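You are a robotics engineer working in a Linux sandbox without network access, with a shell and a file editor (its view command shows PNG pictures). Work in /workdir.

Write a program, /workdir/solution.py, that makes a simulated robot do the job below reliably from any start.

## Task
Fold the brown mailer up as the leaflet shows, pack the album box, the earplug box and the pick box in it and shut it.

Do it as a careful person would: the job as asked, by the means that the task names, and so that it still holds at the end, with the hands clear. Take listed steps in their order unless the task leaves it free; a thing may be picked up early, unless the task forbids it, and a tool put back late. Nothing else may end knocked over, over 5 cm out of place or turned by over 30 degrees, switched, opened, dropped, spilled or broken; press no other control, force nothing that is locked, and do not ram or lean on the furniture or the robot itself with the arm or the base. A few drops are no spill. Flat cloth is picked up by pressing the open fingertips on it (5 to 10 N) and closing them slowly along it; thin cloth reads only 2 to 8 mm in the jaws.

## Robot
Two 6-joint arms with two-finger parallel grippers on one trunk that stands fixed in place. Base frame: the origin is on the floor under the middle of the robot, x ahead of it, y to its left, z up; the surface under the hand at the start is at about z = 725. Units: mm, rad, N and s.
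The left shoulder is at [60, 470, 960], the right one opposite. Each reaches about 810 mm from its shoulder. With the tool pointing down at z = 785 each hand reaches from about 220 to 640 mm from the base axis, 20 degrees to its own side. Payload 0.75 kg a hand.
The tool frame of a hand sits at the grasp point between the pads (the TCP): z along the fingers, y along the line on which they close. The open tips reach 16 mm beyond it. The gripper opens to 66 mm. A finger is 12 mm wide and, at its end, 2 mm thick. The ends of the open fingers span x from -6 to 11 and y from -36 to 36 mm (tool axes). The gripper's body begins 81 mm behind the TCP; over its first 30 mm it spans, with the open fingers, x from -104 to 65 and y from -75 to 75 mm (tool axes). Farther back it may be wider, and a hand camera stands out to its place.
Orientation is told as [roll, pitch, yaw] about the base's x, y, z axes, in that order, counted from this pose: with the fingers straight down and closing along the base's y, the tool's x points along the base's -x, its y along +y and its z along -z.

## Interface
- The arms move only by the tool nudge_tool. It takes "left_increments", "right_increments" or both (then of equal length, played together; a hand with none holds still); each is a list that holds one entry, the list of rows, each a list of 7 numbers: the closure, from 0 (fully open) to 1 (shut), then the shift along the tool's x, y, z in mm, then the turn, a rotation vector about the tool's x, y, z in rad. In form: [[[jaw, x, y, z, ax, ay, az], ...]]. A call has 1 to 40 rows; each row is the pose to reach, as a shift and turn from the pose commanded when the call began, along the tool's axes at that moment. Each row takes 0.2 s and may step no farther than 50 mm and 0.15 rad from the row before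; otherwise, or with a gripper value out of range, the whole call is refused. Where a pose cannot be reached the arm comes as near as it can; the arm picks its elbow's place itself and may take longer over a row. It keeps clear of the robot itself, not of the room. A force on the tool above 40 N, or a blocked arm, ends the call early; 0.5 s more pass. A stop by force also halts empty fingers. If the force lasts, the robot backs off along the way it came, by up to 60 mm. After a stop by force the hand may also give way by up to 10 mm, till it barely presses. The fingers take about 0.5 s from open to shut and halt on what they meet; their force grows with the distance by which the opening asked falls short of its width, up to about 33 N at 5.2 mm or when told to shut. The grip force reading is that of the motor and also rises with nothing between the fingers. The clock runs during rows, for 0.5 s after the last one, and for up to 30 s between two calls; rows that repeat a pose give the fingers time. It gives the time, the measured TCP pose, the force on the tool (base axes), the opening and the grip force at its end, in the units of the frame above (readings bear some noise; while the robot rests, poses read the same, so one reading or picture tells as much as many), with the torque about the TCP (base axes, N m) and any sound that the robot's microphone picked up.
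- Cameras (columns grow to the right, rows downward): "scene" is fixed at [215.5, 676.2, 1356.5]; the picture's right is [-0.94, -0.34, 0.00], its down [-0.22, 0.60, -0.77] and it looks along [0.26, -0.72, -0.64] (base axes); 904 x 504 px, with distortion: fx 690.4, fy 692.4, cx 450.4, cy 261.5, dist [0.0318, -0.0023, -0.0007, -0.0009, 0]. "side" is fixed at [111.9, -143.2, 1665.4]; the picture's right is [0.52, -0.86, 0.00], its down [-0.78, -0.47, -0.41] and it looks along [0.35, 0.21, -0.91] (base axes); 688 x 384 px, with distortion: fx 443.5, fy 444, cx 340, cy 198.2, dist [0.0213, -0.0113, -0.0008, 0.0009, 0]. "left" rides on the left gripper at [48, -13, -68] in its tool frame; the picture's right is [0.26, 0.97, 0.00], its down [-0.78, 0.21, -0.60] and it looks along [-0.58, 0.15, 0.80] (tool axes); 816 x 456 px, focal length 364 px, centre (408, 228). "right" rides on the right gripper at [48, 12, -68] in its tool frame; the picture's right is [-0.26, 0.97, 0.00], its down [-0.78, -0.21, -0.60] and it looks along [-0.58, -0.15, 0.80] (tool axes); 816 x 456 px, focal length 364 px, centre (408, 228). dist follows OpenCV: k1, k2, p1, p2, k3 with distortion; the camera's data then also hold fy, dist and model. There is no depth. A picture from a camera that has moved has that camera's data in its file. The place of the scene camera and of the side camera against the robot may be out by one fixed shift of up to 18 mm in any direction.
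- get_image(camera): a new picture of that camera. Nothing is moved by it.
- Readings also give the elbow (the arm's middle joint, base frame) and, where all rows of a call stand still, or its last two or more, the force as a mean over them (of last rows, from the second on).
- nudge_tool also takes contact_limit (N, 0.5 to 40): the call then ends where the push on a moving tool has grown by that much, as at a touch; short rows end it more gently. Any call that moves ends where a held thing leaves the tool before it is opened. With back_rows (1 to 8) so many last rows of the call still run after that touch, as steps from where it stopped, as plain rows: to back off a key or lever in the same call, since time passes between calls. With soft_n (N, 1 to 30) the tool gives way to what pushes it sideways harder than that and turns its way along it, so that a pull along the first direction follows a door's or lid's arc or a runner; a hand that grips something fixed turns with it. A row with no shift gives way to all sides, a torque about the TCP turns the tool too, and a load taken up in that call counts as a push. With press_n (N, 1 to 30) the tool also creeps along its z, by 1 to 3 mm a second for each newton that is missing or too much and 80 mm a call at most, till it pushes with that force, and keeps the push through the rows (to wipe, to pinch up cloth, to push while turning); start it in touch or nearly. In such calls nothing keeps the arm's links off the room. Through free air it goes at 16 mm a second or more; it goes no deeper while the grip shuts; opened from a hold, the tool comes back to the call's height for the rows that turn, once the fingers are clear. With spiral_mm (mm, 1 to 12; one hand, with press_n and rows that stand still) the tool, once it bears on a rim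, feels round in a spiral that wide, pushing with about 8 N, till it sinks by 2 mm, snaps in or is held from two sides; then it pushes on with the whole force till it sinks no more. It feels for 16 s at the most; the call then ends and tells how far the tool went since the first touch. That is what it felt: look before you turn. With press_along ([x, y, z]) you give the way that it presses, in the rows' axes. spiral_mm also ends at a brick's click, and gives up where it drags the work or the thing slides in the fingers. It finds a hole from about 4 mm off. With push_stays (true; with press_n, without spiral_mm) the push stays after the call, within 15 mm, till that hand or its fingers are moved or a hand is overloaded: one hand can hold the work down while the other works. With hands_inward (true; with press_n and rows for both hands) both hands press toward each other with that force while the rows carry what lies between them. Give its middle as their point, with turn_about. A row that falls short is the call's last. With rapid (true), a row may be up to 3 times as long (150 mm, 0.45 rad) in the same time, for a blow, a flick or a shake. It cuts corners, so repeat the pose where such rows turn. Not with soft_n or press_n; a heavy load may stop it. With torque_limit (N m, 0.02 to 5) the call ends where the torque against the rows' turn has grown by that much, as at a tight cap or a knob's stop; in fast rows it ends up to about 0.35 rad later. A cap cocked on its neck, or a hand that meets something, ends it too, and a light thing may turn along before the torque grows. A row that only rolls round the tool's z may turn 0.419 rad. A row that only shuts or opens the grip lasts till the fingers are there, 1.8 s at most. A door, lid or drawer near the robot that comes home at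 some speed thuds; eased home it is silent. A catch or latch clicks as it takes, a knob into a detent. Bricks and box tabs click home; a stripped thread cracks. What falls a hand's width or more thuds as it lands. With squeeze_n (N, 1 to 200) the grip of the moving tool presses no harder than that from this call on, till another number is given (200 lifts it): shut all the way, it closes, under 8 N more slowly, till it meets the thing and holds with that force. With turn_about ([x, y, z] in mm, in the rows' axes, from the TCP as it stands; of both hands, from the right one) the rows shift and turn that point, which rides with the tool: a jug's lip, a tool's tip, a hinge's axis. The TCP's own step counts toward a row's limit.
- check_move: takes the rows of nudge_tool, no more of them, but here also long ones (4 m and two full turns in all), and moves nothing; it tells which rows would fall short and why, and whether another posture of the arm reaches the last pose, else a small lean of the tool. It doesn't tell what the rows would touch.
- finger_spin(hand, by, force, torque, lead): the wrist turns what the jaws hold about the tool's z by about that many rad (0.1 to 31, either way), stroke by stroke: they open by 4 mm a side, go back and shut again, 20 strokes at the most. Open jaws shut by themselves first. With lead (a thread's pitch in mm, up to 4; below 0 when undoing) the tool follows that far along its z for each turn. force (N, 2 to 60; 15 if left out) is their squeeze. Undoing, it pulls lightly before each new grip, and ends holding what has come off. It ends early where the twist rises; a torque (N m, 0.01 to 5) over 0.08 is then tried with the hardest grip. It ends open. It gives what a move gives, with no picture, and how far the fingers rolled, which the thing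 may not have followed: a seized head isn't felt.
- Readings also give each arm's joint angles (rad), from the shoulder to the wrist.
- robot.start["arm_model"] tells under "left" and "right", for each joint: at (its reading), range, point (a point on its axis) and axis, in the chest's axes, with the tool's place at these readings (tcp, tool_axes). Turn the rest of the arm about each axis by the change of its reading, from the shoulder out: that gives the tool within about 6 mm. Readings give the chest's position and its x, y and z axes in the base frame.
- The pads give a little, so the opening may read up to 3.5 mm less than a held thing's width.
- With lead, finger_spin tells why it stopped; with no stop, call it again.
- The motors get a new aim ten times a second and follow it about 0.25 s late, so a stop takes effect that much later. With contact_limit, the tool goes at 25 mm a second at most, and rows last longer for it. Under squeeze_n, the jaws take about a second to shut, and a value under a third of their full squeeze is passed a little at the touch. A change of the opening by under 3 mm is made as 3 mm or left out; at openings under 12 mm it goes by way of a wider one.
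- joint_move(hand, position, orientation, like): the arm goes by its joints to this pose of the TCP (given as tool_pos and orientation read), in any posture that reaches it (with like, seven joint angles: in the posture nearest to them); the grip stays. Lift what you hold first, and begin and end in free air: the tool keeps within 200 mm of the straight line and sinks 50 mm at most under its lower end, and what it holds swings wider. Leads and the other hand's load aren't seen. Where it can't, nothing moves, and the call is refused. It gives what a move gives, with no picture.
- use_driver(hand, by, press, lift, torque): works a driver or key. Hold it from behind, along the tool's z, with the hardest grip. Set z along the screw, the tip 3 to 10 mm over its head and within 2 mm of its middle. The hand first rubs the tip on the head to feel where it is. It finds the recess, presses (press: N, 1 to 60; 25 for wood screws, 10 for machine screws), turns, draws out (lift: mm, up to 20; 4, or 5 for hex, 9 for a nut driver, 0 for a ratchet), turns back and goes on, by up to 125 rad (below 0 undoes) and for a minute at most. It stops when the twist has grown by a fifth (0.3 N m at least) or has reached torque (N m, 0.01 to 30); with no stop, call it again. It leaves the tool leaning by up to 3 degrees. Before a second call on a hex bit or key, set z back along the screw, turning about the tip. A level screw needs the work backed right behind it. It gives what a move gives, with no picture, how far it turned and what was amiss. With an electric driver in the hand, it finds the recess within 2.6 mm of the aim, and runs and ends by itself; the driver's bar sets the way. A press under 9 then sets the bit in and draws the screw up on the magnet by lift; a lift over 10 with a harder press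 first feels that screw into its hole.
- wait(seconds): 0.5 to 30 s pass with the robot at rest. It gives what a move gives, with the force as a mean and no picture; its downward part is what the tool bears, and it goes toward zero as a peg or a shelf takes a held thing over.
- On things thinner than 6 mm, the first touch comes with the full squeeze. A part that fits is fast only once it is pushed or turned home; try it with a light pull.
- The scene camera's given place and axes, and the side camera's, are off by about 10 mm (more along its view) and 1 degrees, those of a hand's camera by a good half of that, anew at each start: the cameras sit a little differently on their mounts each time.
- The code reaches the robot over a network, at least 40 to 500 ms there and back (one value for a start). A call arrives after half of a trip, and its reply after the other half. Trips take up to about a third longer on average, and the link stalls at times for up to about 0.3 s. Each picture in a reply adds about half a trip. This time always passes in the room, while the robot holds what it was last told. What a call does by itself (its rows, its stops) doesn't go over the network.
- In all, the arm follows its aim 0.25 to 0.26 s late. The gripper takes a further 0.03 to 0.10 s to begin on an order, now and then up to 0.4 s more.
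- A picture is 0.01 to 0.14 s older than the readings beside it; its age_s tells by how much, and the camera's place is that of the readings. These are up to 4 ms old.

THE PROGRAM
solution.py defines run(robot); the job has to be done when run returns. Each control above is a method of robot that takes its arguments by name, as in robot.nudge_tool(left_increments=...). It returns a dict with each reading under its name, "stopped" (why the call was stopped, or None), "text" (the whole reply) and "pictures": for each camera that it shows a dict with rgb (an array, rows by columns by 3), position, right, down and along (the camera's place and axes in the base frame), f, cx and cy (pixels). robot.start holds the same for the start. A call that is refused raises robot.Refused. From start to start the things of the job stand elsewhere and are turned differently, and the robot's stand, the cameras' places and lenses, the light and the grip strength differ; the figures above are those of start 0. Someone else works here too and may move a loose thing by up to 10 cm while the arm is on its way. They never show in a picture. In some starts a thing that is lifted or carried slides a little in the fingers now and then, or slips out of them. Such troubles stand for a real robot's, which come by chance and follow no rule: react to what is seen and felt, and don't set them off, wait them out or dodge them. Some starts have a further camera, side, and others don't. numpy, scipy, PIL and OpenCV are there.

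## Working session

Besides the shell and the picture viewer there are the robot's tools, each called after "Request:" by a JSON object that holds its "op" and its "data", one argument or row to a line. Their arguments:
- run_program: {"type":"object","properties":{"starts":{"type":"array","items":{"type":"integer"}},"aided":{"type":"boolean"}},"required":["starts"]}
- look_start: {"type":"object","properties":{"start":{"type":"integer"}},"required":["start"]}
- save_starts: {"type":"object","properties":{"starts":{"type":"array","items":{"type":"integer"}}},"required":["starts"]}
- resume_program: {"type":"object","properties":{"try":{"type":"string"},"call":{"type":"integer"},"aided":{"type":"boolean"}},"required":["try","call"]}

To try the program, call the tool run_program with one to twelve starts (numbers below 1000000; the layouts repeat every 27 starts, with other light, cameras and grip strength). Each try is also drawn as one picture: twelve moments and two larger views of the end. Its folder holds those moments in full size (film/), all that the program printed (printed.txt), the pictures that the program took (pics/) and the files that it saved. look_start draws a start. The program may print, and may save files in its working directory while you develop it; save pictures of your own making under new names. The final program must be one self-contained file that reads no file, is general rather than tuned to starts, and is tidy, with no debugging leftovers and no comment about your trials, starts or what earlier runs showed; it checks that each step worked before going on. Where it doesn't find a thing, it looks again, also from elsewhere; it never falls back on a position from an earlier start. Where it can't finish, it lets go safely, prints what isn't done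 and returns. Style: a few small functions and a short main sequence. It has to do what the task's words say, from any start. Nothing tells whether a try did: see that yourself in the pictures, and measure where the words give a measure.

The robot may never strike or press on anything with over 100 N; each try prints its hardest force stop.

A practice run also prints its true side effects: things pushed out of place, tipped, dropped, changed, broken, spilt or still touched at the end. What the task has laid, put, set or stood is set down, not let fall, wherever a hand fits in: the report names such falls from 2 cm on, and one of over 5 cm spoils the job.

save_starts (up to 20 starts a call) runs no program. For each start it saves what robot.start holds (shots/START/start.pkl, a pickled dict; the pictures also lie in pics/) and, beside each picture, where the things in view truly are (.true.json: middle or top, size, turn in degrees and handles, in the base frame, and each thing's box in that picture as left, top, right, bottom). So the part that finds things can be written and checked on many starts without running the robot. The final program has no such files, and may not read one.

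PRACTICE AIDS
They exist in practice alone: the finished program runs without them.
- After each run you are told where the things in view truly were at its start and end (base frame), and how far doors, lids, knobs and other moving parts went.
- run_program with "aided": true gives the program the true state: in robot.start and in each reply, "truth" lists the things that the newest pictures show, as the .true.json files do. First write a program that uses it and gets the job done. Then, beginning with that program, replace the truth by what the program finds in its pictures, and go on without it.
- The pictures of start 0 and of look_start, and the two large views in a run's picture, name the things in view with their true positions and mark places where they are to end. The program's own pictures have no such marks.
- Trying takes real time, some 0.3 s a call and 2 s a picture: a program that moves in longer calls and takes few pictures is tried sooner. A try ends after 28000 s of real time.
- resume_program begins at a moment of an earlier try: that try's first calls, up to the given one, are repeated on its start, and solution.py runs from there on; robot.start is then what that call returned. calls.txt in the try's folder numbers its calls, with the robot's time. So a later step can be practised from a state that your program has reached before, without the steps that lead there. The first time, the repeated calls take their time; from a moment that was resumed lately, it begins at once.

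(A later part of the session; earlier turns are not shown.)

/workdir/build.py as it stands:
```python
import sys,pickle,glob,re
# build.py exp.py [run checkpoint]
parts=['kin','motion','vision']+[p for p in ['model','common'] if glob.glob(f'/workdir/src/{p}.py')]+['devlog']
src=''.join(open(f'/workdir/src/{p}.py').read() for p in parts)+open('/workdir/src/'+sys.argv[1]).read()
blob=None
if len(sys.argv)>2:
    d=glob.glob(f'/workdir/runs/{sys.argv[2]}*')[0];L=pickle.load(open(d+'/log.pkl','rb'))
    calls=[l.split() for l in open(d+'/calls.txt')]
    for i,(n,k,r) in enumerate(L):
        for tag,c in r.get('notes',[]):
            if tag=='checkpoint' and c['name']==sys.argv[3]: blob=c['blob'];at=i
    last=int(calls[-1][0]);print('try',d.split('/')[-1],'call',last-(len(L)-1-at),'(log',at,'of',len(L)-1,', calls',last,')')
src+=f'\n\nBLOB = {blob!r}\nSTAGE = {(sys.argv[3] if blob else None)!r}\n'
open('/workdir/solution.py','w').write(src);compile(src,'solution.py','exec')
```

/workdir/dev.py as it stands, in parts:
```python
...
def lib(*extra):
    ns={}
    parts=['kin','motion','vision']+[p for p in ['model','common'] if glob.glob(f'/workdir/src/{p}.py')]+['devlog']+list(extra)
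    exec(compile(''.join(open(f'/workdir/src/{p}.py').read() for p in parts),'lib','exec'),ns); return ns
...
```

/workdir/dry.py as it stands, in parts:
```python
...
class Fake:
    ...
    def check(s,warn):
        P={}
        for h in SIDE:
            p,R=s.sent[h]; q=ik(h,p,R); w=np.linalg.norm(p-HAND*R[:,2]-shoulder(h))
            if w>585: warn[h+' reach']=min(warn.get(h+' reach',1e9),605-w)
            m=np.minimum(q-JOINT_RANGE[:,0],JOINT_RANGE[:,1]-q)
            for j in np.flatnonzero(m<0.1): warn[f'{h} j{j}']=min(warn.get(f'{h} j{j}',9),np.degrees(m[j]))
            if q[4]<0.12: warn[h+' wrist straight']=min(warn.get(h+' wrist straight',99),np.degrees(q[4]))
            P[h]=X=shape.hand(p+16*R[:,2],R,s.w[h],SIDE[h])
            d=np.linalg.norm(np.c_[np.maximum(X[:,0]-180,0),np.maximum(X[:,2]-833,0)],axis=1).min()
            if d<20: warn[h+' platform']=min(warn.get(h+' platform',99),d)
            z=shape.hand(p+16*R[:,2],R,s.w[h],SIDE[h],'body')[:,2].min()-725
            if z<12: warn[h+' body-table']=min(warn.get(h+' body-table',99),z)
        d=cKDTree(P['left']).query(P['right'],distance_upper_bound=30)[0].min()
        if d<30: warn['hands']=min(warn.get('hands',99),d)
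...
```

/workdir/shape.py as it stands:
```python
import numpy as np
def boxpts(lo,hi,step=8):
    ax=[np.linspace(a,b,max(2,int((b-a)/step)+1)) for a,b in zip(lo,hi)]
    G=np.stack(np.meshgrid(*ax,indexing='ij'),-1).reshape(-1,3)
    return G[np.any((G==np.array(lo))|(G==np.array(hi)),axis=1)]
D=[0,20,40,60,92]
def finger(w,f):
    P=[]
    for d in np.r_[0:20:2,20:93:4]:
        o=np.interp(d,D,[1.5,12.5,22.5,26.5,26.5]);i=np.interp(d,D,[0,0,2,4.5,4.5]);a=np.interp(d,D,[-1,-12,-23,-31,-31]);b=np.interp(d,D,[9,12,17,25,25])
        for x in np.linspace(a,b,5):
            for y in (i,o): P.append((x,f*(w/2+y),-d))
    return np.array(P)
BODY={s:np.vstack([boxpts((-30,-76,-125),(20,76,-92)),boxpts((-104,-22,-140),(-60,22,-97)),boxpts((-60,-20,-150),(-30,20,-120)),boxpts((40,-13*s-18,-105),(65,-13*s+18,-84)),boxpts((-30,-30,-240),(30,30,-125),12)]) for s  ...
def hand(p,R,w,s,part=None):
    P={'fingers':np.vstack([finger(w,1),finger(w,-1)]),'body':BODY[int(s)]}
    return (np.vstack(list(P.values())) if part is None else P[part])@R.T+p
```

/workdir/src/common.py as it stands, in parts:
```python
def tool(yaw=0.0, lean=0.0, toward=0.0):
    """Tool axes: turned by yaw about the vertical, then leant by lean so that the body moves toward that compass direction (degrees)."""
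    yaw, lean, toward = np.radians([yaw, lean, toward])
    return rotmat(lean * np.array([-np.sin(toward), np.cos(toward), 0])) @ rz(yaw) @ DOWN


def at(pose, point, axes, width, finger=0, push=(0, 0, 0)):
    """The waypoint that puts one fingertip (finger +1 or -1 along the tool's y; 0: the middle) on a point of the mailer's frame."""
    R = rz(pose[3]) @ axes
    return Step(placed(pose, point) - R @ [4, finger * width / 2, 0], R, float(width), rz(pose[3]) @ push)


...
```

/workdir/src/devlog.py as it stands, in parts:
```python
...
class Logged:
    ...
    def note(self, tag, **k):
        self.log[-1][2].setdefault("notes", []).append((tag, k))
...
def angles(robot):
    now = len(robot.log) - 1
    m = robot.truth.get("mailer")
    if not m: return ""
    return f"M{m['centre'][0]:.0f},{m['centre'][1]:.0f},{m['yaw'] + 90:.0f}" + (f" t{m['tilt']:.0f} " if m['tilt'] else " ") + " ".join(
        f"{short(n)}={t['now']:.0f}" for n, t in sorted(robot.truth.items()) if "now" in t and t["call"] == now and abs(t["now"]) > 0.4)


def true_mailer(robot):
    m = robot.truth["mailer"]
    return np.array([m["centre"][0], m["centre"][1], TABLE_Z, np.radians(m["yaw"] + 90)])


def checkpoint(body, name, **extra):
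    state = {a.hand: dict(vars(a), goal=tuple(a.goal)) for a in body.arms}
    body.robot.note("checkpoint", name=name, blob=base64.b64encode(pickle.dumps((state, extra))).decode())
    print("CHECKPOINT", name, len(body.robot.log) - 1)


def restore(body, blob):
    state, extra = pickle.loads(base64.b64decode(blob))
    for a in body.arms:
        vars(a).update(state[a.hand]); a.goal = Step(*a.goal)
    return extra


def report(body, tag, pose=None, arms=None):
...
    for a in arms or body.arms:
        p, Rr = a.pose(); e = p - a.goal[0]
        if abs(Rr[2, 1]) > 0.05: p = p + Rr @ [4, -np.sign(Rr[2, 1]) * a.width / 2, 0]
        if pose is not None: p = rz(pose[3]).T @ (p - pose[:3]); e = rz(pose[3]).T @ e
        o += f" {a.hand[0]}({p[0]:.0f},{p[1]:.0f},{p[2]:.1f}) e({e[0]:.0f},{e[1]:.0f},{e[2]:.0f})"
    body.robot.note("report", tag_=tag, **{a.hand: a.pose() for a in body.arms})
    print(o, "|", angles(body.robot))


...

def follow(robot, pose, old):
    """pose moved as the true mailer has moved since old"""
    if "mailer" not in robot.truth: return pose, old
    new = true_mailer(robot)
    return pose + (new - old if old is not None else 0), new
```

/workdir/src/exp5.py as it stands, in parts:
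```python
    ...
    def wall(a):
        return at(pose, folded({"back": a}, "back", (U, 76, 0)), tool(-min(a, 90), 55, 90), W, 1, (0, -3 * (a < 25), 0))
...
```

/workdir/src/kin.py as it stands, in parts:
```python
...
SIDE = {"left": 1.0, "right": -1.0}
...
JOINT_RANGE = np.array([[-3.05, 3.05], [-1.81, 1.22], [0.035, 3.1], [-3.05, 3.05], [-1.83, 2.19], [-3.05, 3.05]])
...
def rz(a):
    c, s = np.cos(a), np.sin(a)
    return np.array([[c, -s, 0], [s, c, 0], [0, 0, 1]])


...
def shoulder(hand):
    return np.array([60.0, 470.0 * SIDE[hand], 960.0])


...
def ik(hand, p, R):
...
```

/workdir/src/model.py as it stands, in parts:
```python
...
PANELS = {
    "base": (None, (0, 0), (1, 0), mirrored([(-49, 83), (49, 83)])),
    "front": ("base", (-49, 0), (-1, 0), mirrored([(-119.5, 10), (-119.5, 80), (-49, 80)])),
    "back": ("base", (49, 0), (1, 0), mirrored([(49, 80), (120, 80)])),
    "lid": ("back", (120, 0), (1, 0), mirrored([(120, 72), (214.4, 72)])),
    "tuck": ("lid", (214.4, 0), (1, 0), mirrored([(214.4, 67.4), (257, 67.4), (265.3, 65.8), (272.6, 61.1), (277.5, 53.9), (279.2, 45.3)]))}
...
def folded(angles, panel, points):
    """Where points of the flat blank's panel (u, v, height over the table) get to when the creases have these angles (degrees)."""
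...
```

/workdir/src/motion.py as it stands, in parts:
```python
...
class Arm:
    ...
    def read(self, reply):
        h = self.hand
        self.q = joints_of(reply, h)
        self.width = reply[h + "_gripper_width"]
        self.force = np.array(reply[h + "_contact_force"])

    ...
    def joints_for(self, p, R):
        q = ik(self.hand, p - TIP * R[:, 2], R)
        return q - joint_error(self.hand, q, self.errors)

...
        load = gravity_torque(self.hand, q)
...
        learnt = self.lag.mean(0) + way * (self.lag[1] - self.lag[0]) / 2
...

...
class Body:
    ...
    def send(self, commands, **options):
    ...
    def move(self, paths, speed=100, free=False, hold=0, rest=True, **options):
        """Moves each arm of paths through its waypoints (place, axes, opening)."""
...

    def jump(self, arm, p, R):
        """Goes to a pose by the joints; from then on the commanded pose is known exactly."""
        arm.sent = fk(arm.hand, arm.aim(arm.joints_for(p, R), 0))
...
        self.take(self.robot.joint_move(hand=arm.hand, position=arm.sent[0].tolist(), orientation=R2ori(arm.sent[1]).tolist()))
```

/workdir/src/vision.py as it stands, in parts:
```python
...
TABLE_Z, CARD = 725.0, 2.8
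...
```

View /workdir/pics/a.png

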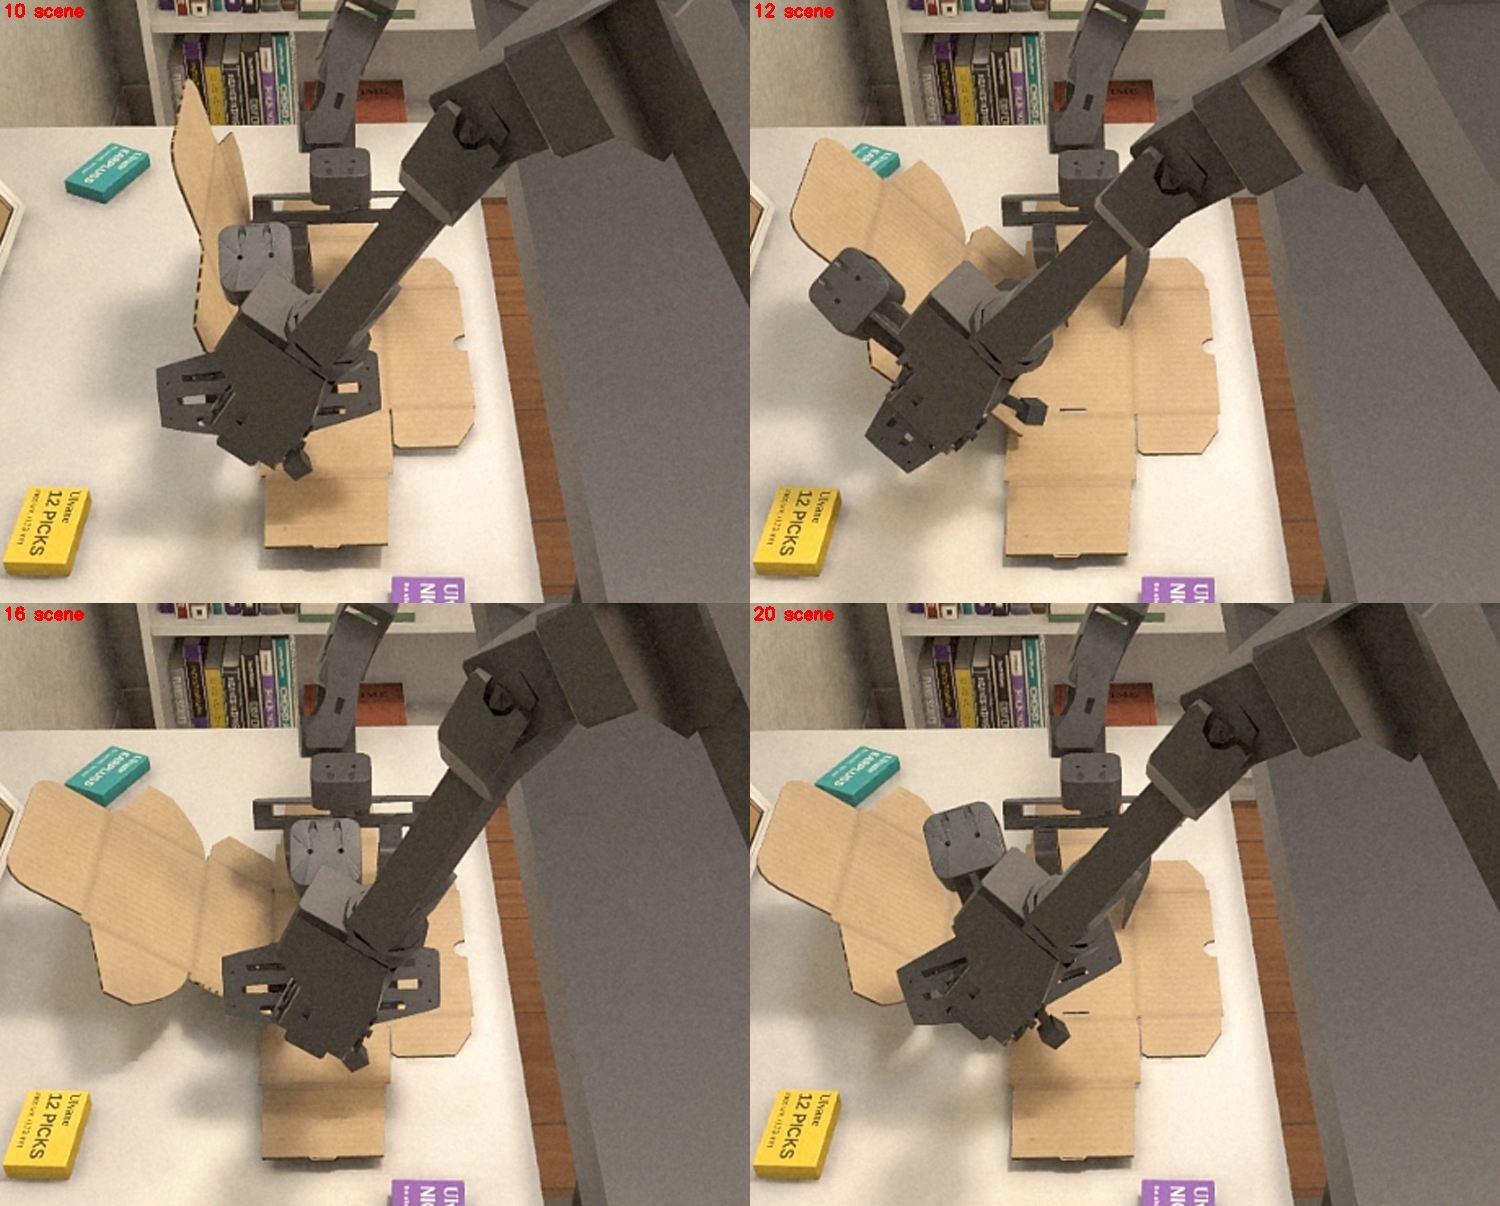

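```bash
cd /workdir && python3 - <<'E'
s=open('src/motion.py').read()
s=s.replace('''    def jump(self''','''    def settle(self, arm, rounds=3, within=1.5):
        """Bears on till the fingertips have got to their goal."""
        want = arm.joints_for(*arm.goal[:2])
        command = arm.aim(want, arm.way, arm.goal.push)
        for _ in range(rounds):
            if np.linalg.norm(arm.pose()[0] - arm.goal.p) < within:
                break
            command = command + np.clip(want - arm.q, -0.02, 0.02)
            self.send({arm: [(command, arm.goal.width)] * 2})

    def jump(self''')
open('src/motion.py','w').write(s)
E
cat > src/ops.py <<'E'


FLAT = CARD + 0.2


def way(body, arm, point, axes, width, finger=0, push=(0, 0, 0)):
    """A waypoint in the mailer's frame, told as for the left hand: v counts toward the arm's own side, finger 1 is the one at +v."""
    flip = np.array([1, arm.side, 1])
    yaw, lean, toward = axes
    return at(body.mailer, flip * point, tool(yaw * arm.side, lean, toward * arm.side), width, finger * arm.side, flip * push)


def slack(step, by=(0, 0, 0)):
    return step._replace(p=step.p + by, push=np.zeros(3))


def press(body, arm, spot, axes, width, push, over=60):
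    """Sets the fingertips on the card and keeps them pushing."""
    body.move({arm: [way(body, arm, (*spot, z), axes, width) for z in (over, 8)]}, 200, free=True)
    body.move({arm: [way(body, arm, (*spot, FLAT), axes, width, push=f) for f in ((0, 0, 0), push)]}, 50)


def let_go(body, arm, height=40):
    body.move({arm: [slack(arm.goal), slack(arm.goal, (0, 0, height))]}, 150, rest=False)


def face(angles, panel, point, force=0.0):
    """A point on a panel's outer face, and the push that folds the panel from there."""
    place, inside = folded(angles, panel, [(*point, 0), (*point, 1)])
    return place, force * (inside - place)


def prise(body, arm, u, rim, radius, top):
    """Pushes a fingertip against a flap's rim at v = rim and swings the flap up by it."""
    axes, width = (0, 25, 90), 40

    def on_rim(angle, force, down=0):
        c, s = np.cos(np.radians(angle)), np.sin(np.radians(angle))
        return way(body, arm, (u, rim - radius + radius * c + s, CARD / 2 + radius * s - c), axes, width, 1, (0, -force * c, -force * s - down))
    body.move({arm: [way(body, arm, (u, rim + 7, z), axes, width, 1) for z in (60, 6)]}, 200, free=True)
    body.move({arm: [way(body, arm, (u, rim + 6, 0), axes, width, 1, (0, 0, f)) for f in (0, -3)] + [on_rim(0, 0, 3), on_rim(0, 10, 3)]}, 30, rest=False)
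    body.move({arm: [on_rim(a, 10 - a / 15) for a in (4, 8, 12, 20, 30, 40, top)]}, 22, rest=False)
    report(body, "prised", [arm])
    body.move({arm: [slack(arm.goal), slack(arm.goal, rz(body.mailer[3]) @ (0, 25 * arm.side, 8))]}, 120, rest=False)


def under_wall(body, arm, wall, angle):
    """The waypoint with the lower finger under the end of the front or back wall."""
    front = wall == "front"
    place, push = face({wall: angle}, wall, (-104 if front else 104, np.interp(angle, (0, 30, 60), (77, 73, 68))), np.interp(angle, (0, 15, 40), (0, 3.3, 2.6)))
    axes = (np.clip(angle - 20, 0, 75), np.interp(angle, (0, 90, 130), (53, 55, 42)), 90) if front else (0, np.interp(angle, (0, 30), (53, 60)), 90)
    return way(body, arm, place + (0, 0, 1.5 * (angle < 5)), axes, 60, 1, push + (0, np.interp(angle, (0, 20, 60), (-4, -2, 0)), 0))


def raise_wall(body, arm, wall, top):
    """Slides a finger under the prised ear and swings the wall up."""
    u = -104 if wall == "front" else 104
    body.move({arm: [way(body, arm, (u, 142, z), (0, 53, 90), 60, 1) for z in (35, 4)]}, 150, free=True)
    body.move({arm: [way(body, arm, (u, 110, 2), (0, 53, 90), 60, 1), way(body, arm, (u, 90, 1.5), (0, 53, 90), 60, 1, (0, -1, -1)), under_wall(body, arm, wall, 0)]}, 45, rest=False)
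    report(body, "under", [arm])
    for part in np.array_split(np.linspace(0, top, 16)[1:], 3):
        body.move({arm: [under_wall(body, arm, wall, a) for a in part]}, 50, rest=False)
        report(body, f"{wall} {part[-1]:.0f}", [arm])


def behind_lid(body, arm, angle, v=52, force=0.7):
    place, push = face({"back": angle}, "tuck", (232, v), force)
    return way(body, arm, place, (-np.clip(angle, 0, 120), 60, 90), 40, 1, push)
E
python3 - <<'E'
s=open('/workdir/build.py').read()
s=s.replace("['model','common']","['model','common','ops']"); open('/workdir/build.py','w').write(s)
s=open('/workdir/dev.py').read()
s=s.replace("['model','common']","['model','common','ops']"); open('/workdir/dev.py','w').write(s)
s=open('/workdir/src/devlog.py').read()
a=s.index("def report"); b=s.index("def run")
s=s[:a]+'''def report(body, tag, arms=(), *_):
    o = f"{len(body.robot.log) - 1} {tag}:"
    pose = getattr(body, "mailer", None)
    for a in arms if pose is not None else []:
        p, Rr = a.pose(); e = rz(pose[3]).T @ (p - a.goal[0]); p = rz(pose[3]).T @ (p + Rr @ [4, 0, 0] - pose[:3])
        o += f" {a.hand[0]}({p[0]:.0f},{p[1]:.0f},{p[2]:.0f}) e({e[0]:.0f},{e[1]:.0f},{e[2]:.0f})"
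    body.robot.note("report", tag_=tag, **{a.hand: a.pose() for a in body.arms})
    print(o, "|", angles(body.robot))


'''+s[b:]
s=s.replace('abs(t["now"]) > 0.4','abs(t["now"]) > 1.4')
s=s.replace('''def checkpoint(body, name, **extra):
''','''def checkpoint(body, name, **extra):
    extra.update(pose=body.mailer, offset=getattr(body, "offset", None))
''')
s=s.replace("    return extra\n","    body.mailer, body.offset = extra['pose'], extra.get('offset')\n    return extra\n")
s=s[:s.index("def follow")]+'''def follow(body):
    """Development only: moves body.mailer as the true mailer has moved."""
    if "mailer" not in body.robot.truth or globals().get("DRY"): return
    new = true_mailer(body.robot)
    if body.offset is None: body.offset = body.mailer - new
    body.mailer = new + body.offset
'''
open('/workdir/src/devlog.py','w').write(s)
E
cat > design.py <<'E'
from dev import *
import shape, types
ns=lib(); globals().update({k:v for k,v in ns.items() if not k.startswith('__') and k not in('load','run')})
def mk(x=360,y=0,yaw=0):
    b=types.SimpleNamespace(mailer=np.array([x,y,725,np.radians(yaw)]))
    b.left,b.right=[types.SimpleNamespace(hand=h,side=SIDE[h]) for h in SIDE]; return b
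def pname(p): return p if isinstance(p,str) else 'LR'[p[1]<0]+p[0].replace(' ','')
def poly_dist(P,poly):
    a=poly;b=np.roll(poly,-1,0);d=b-a
    t=np.clip(((P[:,None]-a)*d).sum(2)/np.maximum((d*d).sum(1),1e-9),0,1); dist=np.linalg.norm(P[:,None]-a-t[...,None]*d,axis=2).min(1)
    inside=np.array([cv2.pointPolygonTest(poly.astype(np.float32),(float(x),float(y)),False)>0 for x,y in P]) if len(P) else np.zeros(0,bool)
    return np.where(inside,0,dist)
def gaps(b,arm,step,angles,limit=12,other=None):
    out={}
    for part in ('fingers','body'):
        X=shape.hand(step.p,step.R,step.width,arm.side,part); Y=(X-b.mailer[:3])@rz(b.mailer[3])
        for p in PANELS:
            O=folded(angles,p,[(0,0,1.4),(1,0,1.4),(0,1,1.4),(0,0,2.4)]); Z=(Y-O[0])@(O[1:]-O[0]).T
            Z=Z[abs(Z[:,2])<limit+2]
            if len(Z):
                pd=poly_dist(Z[:,:2],PANELS[p][3].astype(float)); d=np.hypot(pd,Z[:,2]).min()-1.4
                ins=Z[pd==0,2]
                if len(ins) and ins.min()<0<ins.max() and d<3: d=-min(-ins.min(),ins.max())
                if d<limit: out[part[0]+':'+pname(p)]=round(d)
        d=np.linalg.norm(np.c_[np.maximum(X[:,0]-180,0),np.maximum(X[:,2]-833,0)],axis=1).min()
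        if d<20: out[part[0]+':platform']=round(d)
        if part=='body' and X[:,2].min()-725<limit: out['b:table']=round(X[:,2].min()-725)
    q=ik(arm.hand,step.p-16*step.R[:,2],step.R); w=np.linalg.norm(step.p-216*step.R[:,2]-shoulder(arm.hand))
    if w>580: out['reach']=round(605-w)
    m=np.degrees(np.minimum(q-JOINT_RANGE[:,0],JOINT_RANGE[:,1]-q))
    for j in np.flatnonzero(m<8): out[f'j{j}']=round(m[j])
    if q[4]<0.15: out['straight']=round(np.degrees(q[4]))
    if other:
        from scipy.spatial import cKDTree
        d=cKDTree(shape.hand(step.p,step.R,step.width,arm.side)).query(shape.hand(other.p,other.R,other.width,-arm.side))[0].min()
        if d<35: out['hand']=round(d)
    return ' '.join(f'{k}={v}' for k,v in out.items())
E
cat > d1.py <<'E'
from design import *
b=mk(300);L,R=b.left,b.right
H=way(b,R,(-10,25,3),(-90,25,90),46)
for a in (0,30,45,65): print('back',a,gaps(b,L,under_wall(b,L,'back',a),{'back':a,('back ear',1):30},other=H),'| H',gaps(b,R,H,{'back':a}))
b=mk(360)
H=way(b,R,(15,30,3),(90,14,50),0)
for a in (0,30,60,90,110,135): print('front',a,gaps(b,L,under_wall(b,L,'front',a),{'back':28,'front':a,('front ear',1):30*(a<95)},other=H),'| H',gaps(b,R,H,{'back':28,'front':a}))
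H=way(b,R,(0,142,3),(-90,30,90),50)
for a in (25,45,90,120,140): A={'back':a,'front':88};print('lid',a,gaps(b,L,behind_lid(b,L,a),A,other=H),'| H',gaps(b,R,H,A))
E
python3 d1.py
```

```text
back 0 f:back=-1 f:lid=11 f:Lbackear=-4 f:Lwing=9 | H f:base=-1 f:front=10
back 30 f:back=-5 f:lid=9 f:Lbackear=-5 f:Lwing=-1 | H f:base=-1 f:front=10
back 45 f:back=-7 f:lid=9 f:Lbackear=-6 f:Lwing=4 | H f:base=-1 f:front=10
back 65 f:back=-7 f:lid=4 f:Lbackear=-7 f:Lwing=2 b:Lwing=0 | H f:base=-1 f:front=10
front 0 f:front=-1 f:Lfrontear=-4 b:platform=15 | H f:base=-1
front 30 f:front=-4 f:Lfrontear=-9 | H f:base=-1
front 60 f:front=-5 f:Lfrontear=-5 | H f:base=-1
front 90 f:front=-2 f:Lfrontear=-2 | H f:base=-1
front 110 f:front=-1 f:Lfrontear=-2 | H f:base=-1
front 135 f:front=-2 f:Lfrontear=0 | H f:base=-1 f:front=-4 f:Rfrontear=7
lid 25 f:lid=11 f:tuck=-4 | H f:Router=-1 f:Rtop=4 f:Rinner=10
lid 45 f:lid=12 f:tuck=-5 | H f:Router=-1 f:Rtop=4 f:Rinner=10
lid 90 f:lid=12 f:tuck=0 | H f:Router=-1 f:Rtop=4 f:Rinner=10
lid 120 f:lid=12 f:tuck=0 j5=7 | H f:Rbackear=12 f:Router=-1 f:Rtop=4 f:Rinner=10 b:Rwing=1
lid 140 f:lid=11 f:tuck=-1 b:platform=15 j5=0 | H f:Rbackear=12 f:Rwing=10 f:Router=-1 f:Rtop=4 f:Rinner=10
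```

```bash
cd /workdir; ls; wc -l src/*.py; cat src/kin.py src/motion.py
```

```text
S.pkl
S1.pkl
an1.py
an2.py
build.py
d1.py
design.py
dev.py
dry.py
fit0.py
fit1.py
fit2.py
mont.py
pics
rect.py
rect2.py
runs
shape.py
shots
show.py
solution.py
src
start0
summ.py
   32 src/common.py
  100 src/devlog.py
   46 src/exp1.py
   15 src/exp2.py
   34 src/exp3.py
   42 src/exp4.py
   33 src/exp5.py
   97 src/kin.py
   33 src/model.py
  143 src/motion.py
   68 src/ops.py
  141 src/vision.py
  784 total
from collections import namedtuple

import numpy as np
import cv2
from scipy.spatial.transform import Rotation as Rot

SIDE = {"left": 1.0, "right": -1.0}
DOWN = np.diag([-1.0, 1.0, -1.0])
UPPER_ARM, FOREARM, HAND = np.array([59.55, 0.0, 300.0]), 300.0, 199.7
JOINT_RANGE = np.array([[-3.05, 3.05], [-1.81, 1.22], [0.035, 3.1], [-3.05, 3.05], [-1.83, 2.19], [-3.05, 3.05]])


def rx(a):
    c, s = np.cos(a), np.sin(a)
    return np.array([[1, 0, 0], [0, c, -s], [0, s, c]])


def ry(a):
    c, s = np.cos(a), np.sin(a)
    return np.array([[c, 0, s], [0, 1, 0], [-s, 0, c]])


def rz(a):
    c, s = np.cos(a), np.sin(a)
    return np.array([[c, -s, 0], [s, c, 0], [0, 0, 1]])


def rotvec(R):
    return cv2.Rodrigues(np.ascontiguousarray(R, float))[0].ravel()


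def rotmat(w):
    return cv2.Rodrigues(np.asarray(w, float))[0]


def ori2R(o):
    return Rot.from_euler("xyz", o).as_matrix() @ DOWN


def R2ori(R):
    return Rot.from_matrix(R @ DOWN.T).as_euler("xyz")


def shoulder(hand):
    return np.array([60.0, 470.0 * SIDE[hand], 960.0])


def joints_of(reply, hand):
    q, s = reply[hand + "_joint angles"], -SIDE[hand]
    return np.array([s * q[0], q[1], q[3], s * q[4], q[5], s * q[6]])


def chain(hand, q):
    """Joint axes, points on them, and the tool's place and axes."""
    R0 = rz(q[0]); R1 = R0 @ ry(q[1]); R2 = R1 @ ry(q[2]); R3 = R2 @ rz(q[3]); R4 = R3 @ ry(q[4]); R = R4 @ rz(q[5])
    s = shoulder(hand); e = s + R1 @ UPPER_ARM; w = e + FOREARM * R2[:, 2]
    axes = np.array([R0[:, 2], R0[:, 1], R0[:, 1], R2[:, 2], R3[:, 1], R[:, 2]])
    return axes, np.array([s, s, e, w, w, w]), w + HAND * R[:, 2], R


def fk(hand, q):
    return chain(hand, q)[2:]


def ik(hand, p, R):
    w = p - HAND * R[:, 2] - shoulder(hand)
    a = np.linalg.norm(UPPER_ARM); lean = np.arctan2(UPPER_ARM[0], UPPER_ARM[2])
    r, d = np.hypot(w[0], w[1]), np.linalg.norm(w)
    c = (d * d - a * a - FOREARM ** 2) / (2 * a * FOREARM)
    bend = np.arccos(np.clip(c, -1, 1))
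    q0 = np.arctan2(w[1], w[0])
    q1 = np.arctan2(r, w[2]) - np.arctan2(FOREARM * np.sin(bend), a + FOREARM * np.cos(bend)) - lean
    q2 = bend + lean
    W = (rz(q0) @ ry(q1 + q2)).T @ R
    return np.array([q0, q1, q2, np.arctan2(W[1, 2], W[0, 2]), np.arccos(np.clip(W[2, 2], -1, 1)), np.arctan2(W[2, 1], -W[2, 0])])


def gravity_torque(hand, q):
    """Rough torque (N m) that the arm's own weight puts on each joint."""
    axes, at, _, R = chain(hand, q)
    links = [((at[1] + at[2]) / 2, 0.8, 2), ((at[2] + at[3]) / 2, 1.2, 4), (at[3] + R @ [-15, 0, 95], 0.85, 6)]
    torque = np.zeros(6)
    for centre, mass, n in links:
        arm = (centre - at[:n]) / 1000
        torque[:n] += 9.81 * mass * (axes[:n, 1] * arm[:, 0] - axes[:n, 0] * arm[:, 1])
    return torque


def true_pose(hand, q, errors):
    """The TCP's real pose at the joint readings q, given the joints' offsets and the links' sag."""
    return fk(hand, q + joint_error(hand, q, errors))


def joint_error(hand, q, errors):
    e = errors[:6].copy()
    e[1:3] += errors[6:8] * gravity_torque(hand, q)[1:3]
    return e


TIP = 16.0
SAG = np.array([0, 2.25, 2.6, 15, 20, 0]) / 1000
FRICTION = np.array([4.5, 6.0, 10.5, 5.0, 5.0, 7.0]) / 1000
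FRICTION_PER_LOAD = np.array([0, 0.85, 0, 0, 0, 0]) / 1000
STIFFNESS = np.array([55.0, 250.0, 220.0, 80.0, 80.0, 30.0])
Step = namedtuple("Step", "p R width push", defaults=[np.zeros(3)])


class Failed(Exception):
    pass


class Arm:
    """One arm. Poses are those of the point between the fingertips, where it really is."""

    def __init__(self, hand, reply):
        self.hand, self.side = hand, SIDE[hand]
        self.errors = np.zeros(14)
        self.lag = np.zeros((2, 6))
        self.read(reply)
        self.sent = fk(hand, self.q)
        self.goal = Step(*self.pose(), self.width)

    def read(self, reply):
        h = self.hand
        self.q = joints_of(reply, h)
        self.width = reply[h + "_gripper_width"]
        self.force = np.array(reply[h + "_contact_force"])

    def pose(self):
        p, R = true_pose(self.hand, self.q, self.errors)
        return p + TIP * R[:, 2], R

    def joints_for(self, p, R):
        q = ik(self.hand, p - TIP * R[:, 2], R)
        return q - joint_error(self.hand, q, self.errors)

    def aim(self, q, way, push=np.zeros(3)):
        """The joint command that brings the soft joints to q, moving that way, with the fingertips pushing so (N)."""
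        load = gravity_torque(self.hand, q)
        axes, points, p, R = chain(self.hand, q)
        strain = np.cross(axes, (p + TIP * R[:, 2] - points) / 1000) @ push / STIFFNESS
        learnt = self.lag.mean(0) + way * (self.lag[1] - self.lag[0]) / 2
        return q - SAG * load + way * (FRICTION + FRICTION_PER_LOAD * abs(load)) + learnt + strain

    def rows(self, poses):
        """Joint commands, with the jaw's opening, that follow these poses."""
        at, way = (self.joints_for(*self.goal[:2]), self.way) if self.goal.push.any() else (self.q.copy(), np.zeros(6))
        out = []
        for p, R, width, push in poses:
            q = self.joints_for(p, R)
            moves = abs(q - at) > 0.0012
            way = np.where(moves, np.sign(q - at), way)
            at = np.where(moves, q, at)
            out.append((self.aim(q, way, push), width))
        self.way = way
        return out

    def learn(self):
        miss = self.joints_for(*self.goal[:2]) - self.q
        for j in np.flatnonzero(self.way):
            self.lag[int(self.way[j] > 0), j] += 0.3 * np.clip(miss[j], -0.006, 0.006)


def blend(a, b, t):
    return Step(a.p + t * (b.p - a.p), a.R @ rotmat(t * rotvec(a.R.T @ b.R)), a.width + t * (b.width - a.width), a.push + t * (b.push - a.push))


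def timed(paths, speed):
    """Cuts paths with equally many waypoints into rows, played together, easing in and out."""
    spans = np.max([[max(np.linalg.norm(b[0] - a[0]), 270 * np.linalg.norm(rotvec(a[1].T @ b[1])), abs(b[2] - a[2]) / 2,
                         np.linalg.norm(b.push - a.push), 0.01)
                     for a, b in zip(path, path[1:])] for path in paths], axis=0)
    marks = np.r_[0, np.cumsum(spans)]
    step, done, stops = speed / 5, 0.0, []
    while done < marks[-1]:
        left = marks[-1] - done
        done += min(step, max(0.6 * left, 2.0), max(1.5 * done, 0.5 * step))
        stops.append(min(done, marks[-1]))
    at = np.interp(stops, marks, np.arange(len(marks)))
    index = np.minimum(at.astype(int), len(spans) - 1)
    return [[blend(path[i], path[i + 1], a - i) for a, i in zip(at, index)] for path in paths]


class Body:
    """Both arms."""

    def __init__(self, robot):
        self.robot = robot
        self.left, self.right = self.arms = [Arm(hand, robot.start) for hand in SIDE]

    def take(self, reply):
        for arm in self.arms:
            arm.read(reply)
        self.reply = reply
        return reply

    def send(self, commands, **options):
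        for first in range(0, len(next(iter(commands.values()))), 40):
            rows = {}
            for arm, command in commands.items():
                p0, R0 = arm.sent
                rows[arm.hand + "_increments"] = [[]]
                for q, width in command[first:first + 40]:
                    arm.sent = p, R = fk(arm.hand, q)
                    row = [np.clip(1 - width / 66, 0, 1), *(R0.T @ (p - p0)), *rotvec(R0.T @ R)]
                    rows[arm.hand + "_increments"][0].append([round(float(x), 5) for x in row])
            reply = self.take(self.robot.nudge_tool(**rows, **options))
            if reply["stopped"] or "out of reach" in reply["text"]:
                raise Failed("a move ended early: " + str(reply["stopped"] or [t for t in reply["text"].split("\n") if "out of reach" in t]))

    def move(self, paths, speed=100, free=False, hold=0, rest=True, **options):
        """Moves each arm of paths through its waypoints (place, axes, opening)."""
        count = max(map(len, paths.values()))
        poses = timed([[arm.goal, *path, *path[-1:] * (count - len(path))] for arm, path in paths.items()], speed)
        commands = {}
        for arm, path in zip(paths, poses):
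            commands[arm] = arm.rows(path + path[-1:] * (1 + hold))
            arm.goal = path[-1]
            if rest:
                commands[arm].append((arm.aim(arm.joints_for(*arm.goal[:2]), arm.way * 0.5, arm.goal.push), arm.goal.width))
        self.send(commands, **options)
        if free:
            for arm in paths:
                arm.learn()

    def settle(self, arm, rounds=3, within=1.5):
        """Bears on till the fingertips have got to their goal."""
        want = arm.joints_for(*arm.goal[:2])
        command = arm.aim(want, arm.way, arm.goal.push)
        for _ in range(rounds):
            if np.linalg.norm(arm.pose()[0] - arm.goal.p) < within:
                break
            command = command + np.clip(want - arm.q, -0.02, 0.02)
            self.send({arm: [(command, arm.goal.width)] * 2})

    def jump(self, arm, p, R):
        """Goes to a pose by the joints; from then on the commanded pose is known exactly."""
        arm.sent = fk(arm.hand, arm.aim(arm.joints_for(p, R), 0))
        arm.goal = Step(np.array(p, float), R, arm.goal.width)
        self.take(self.robot.joint_move(hand=arm.hand, position=arm.sent[0].tolist(), orientation=R2ori(arm.sent[1]).tolist()))
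```

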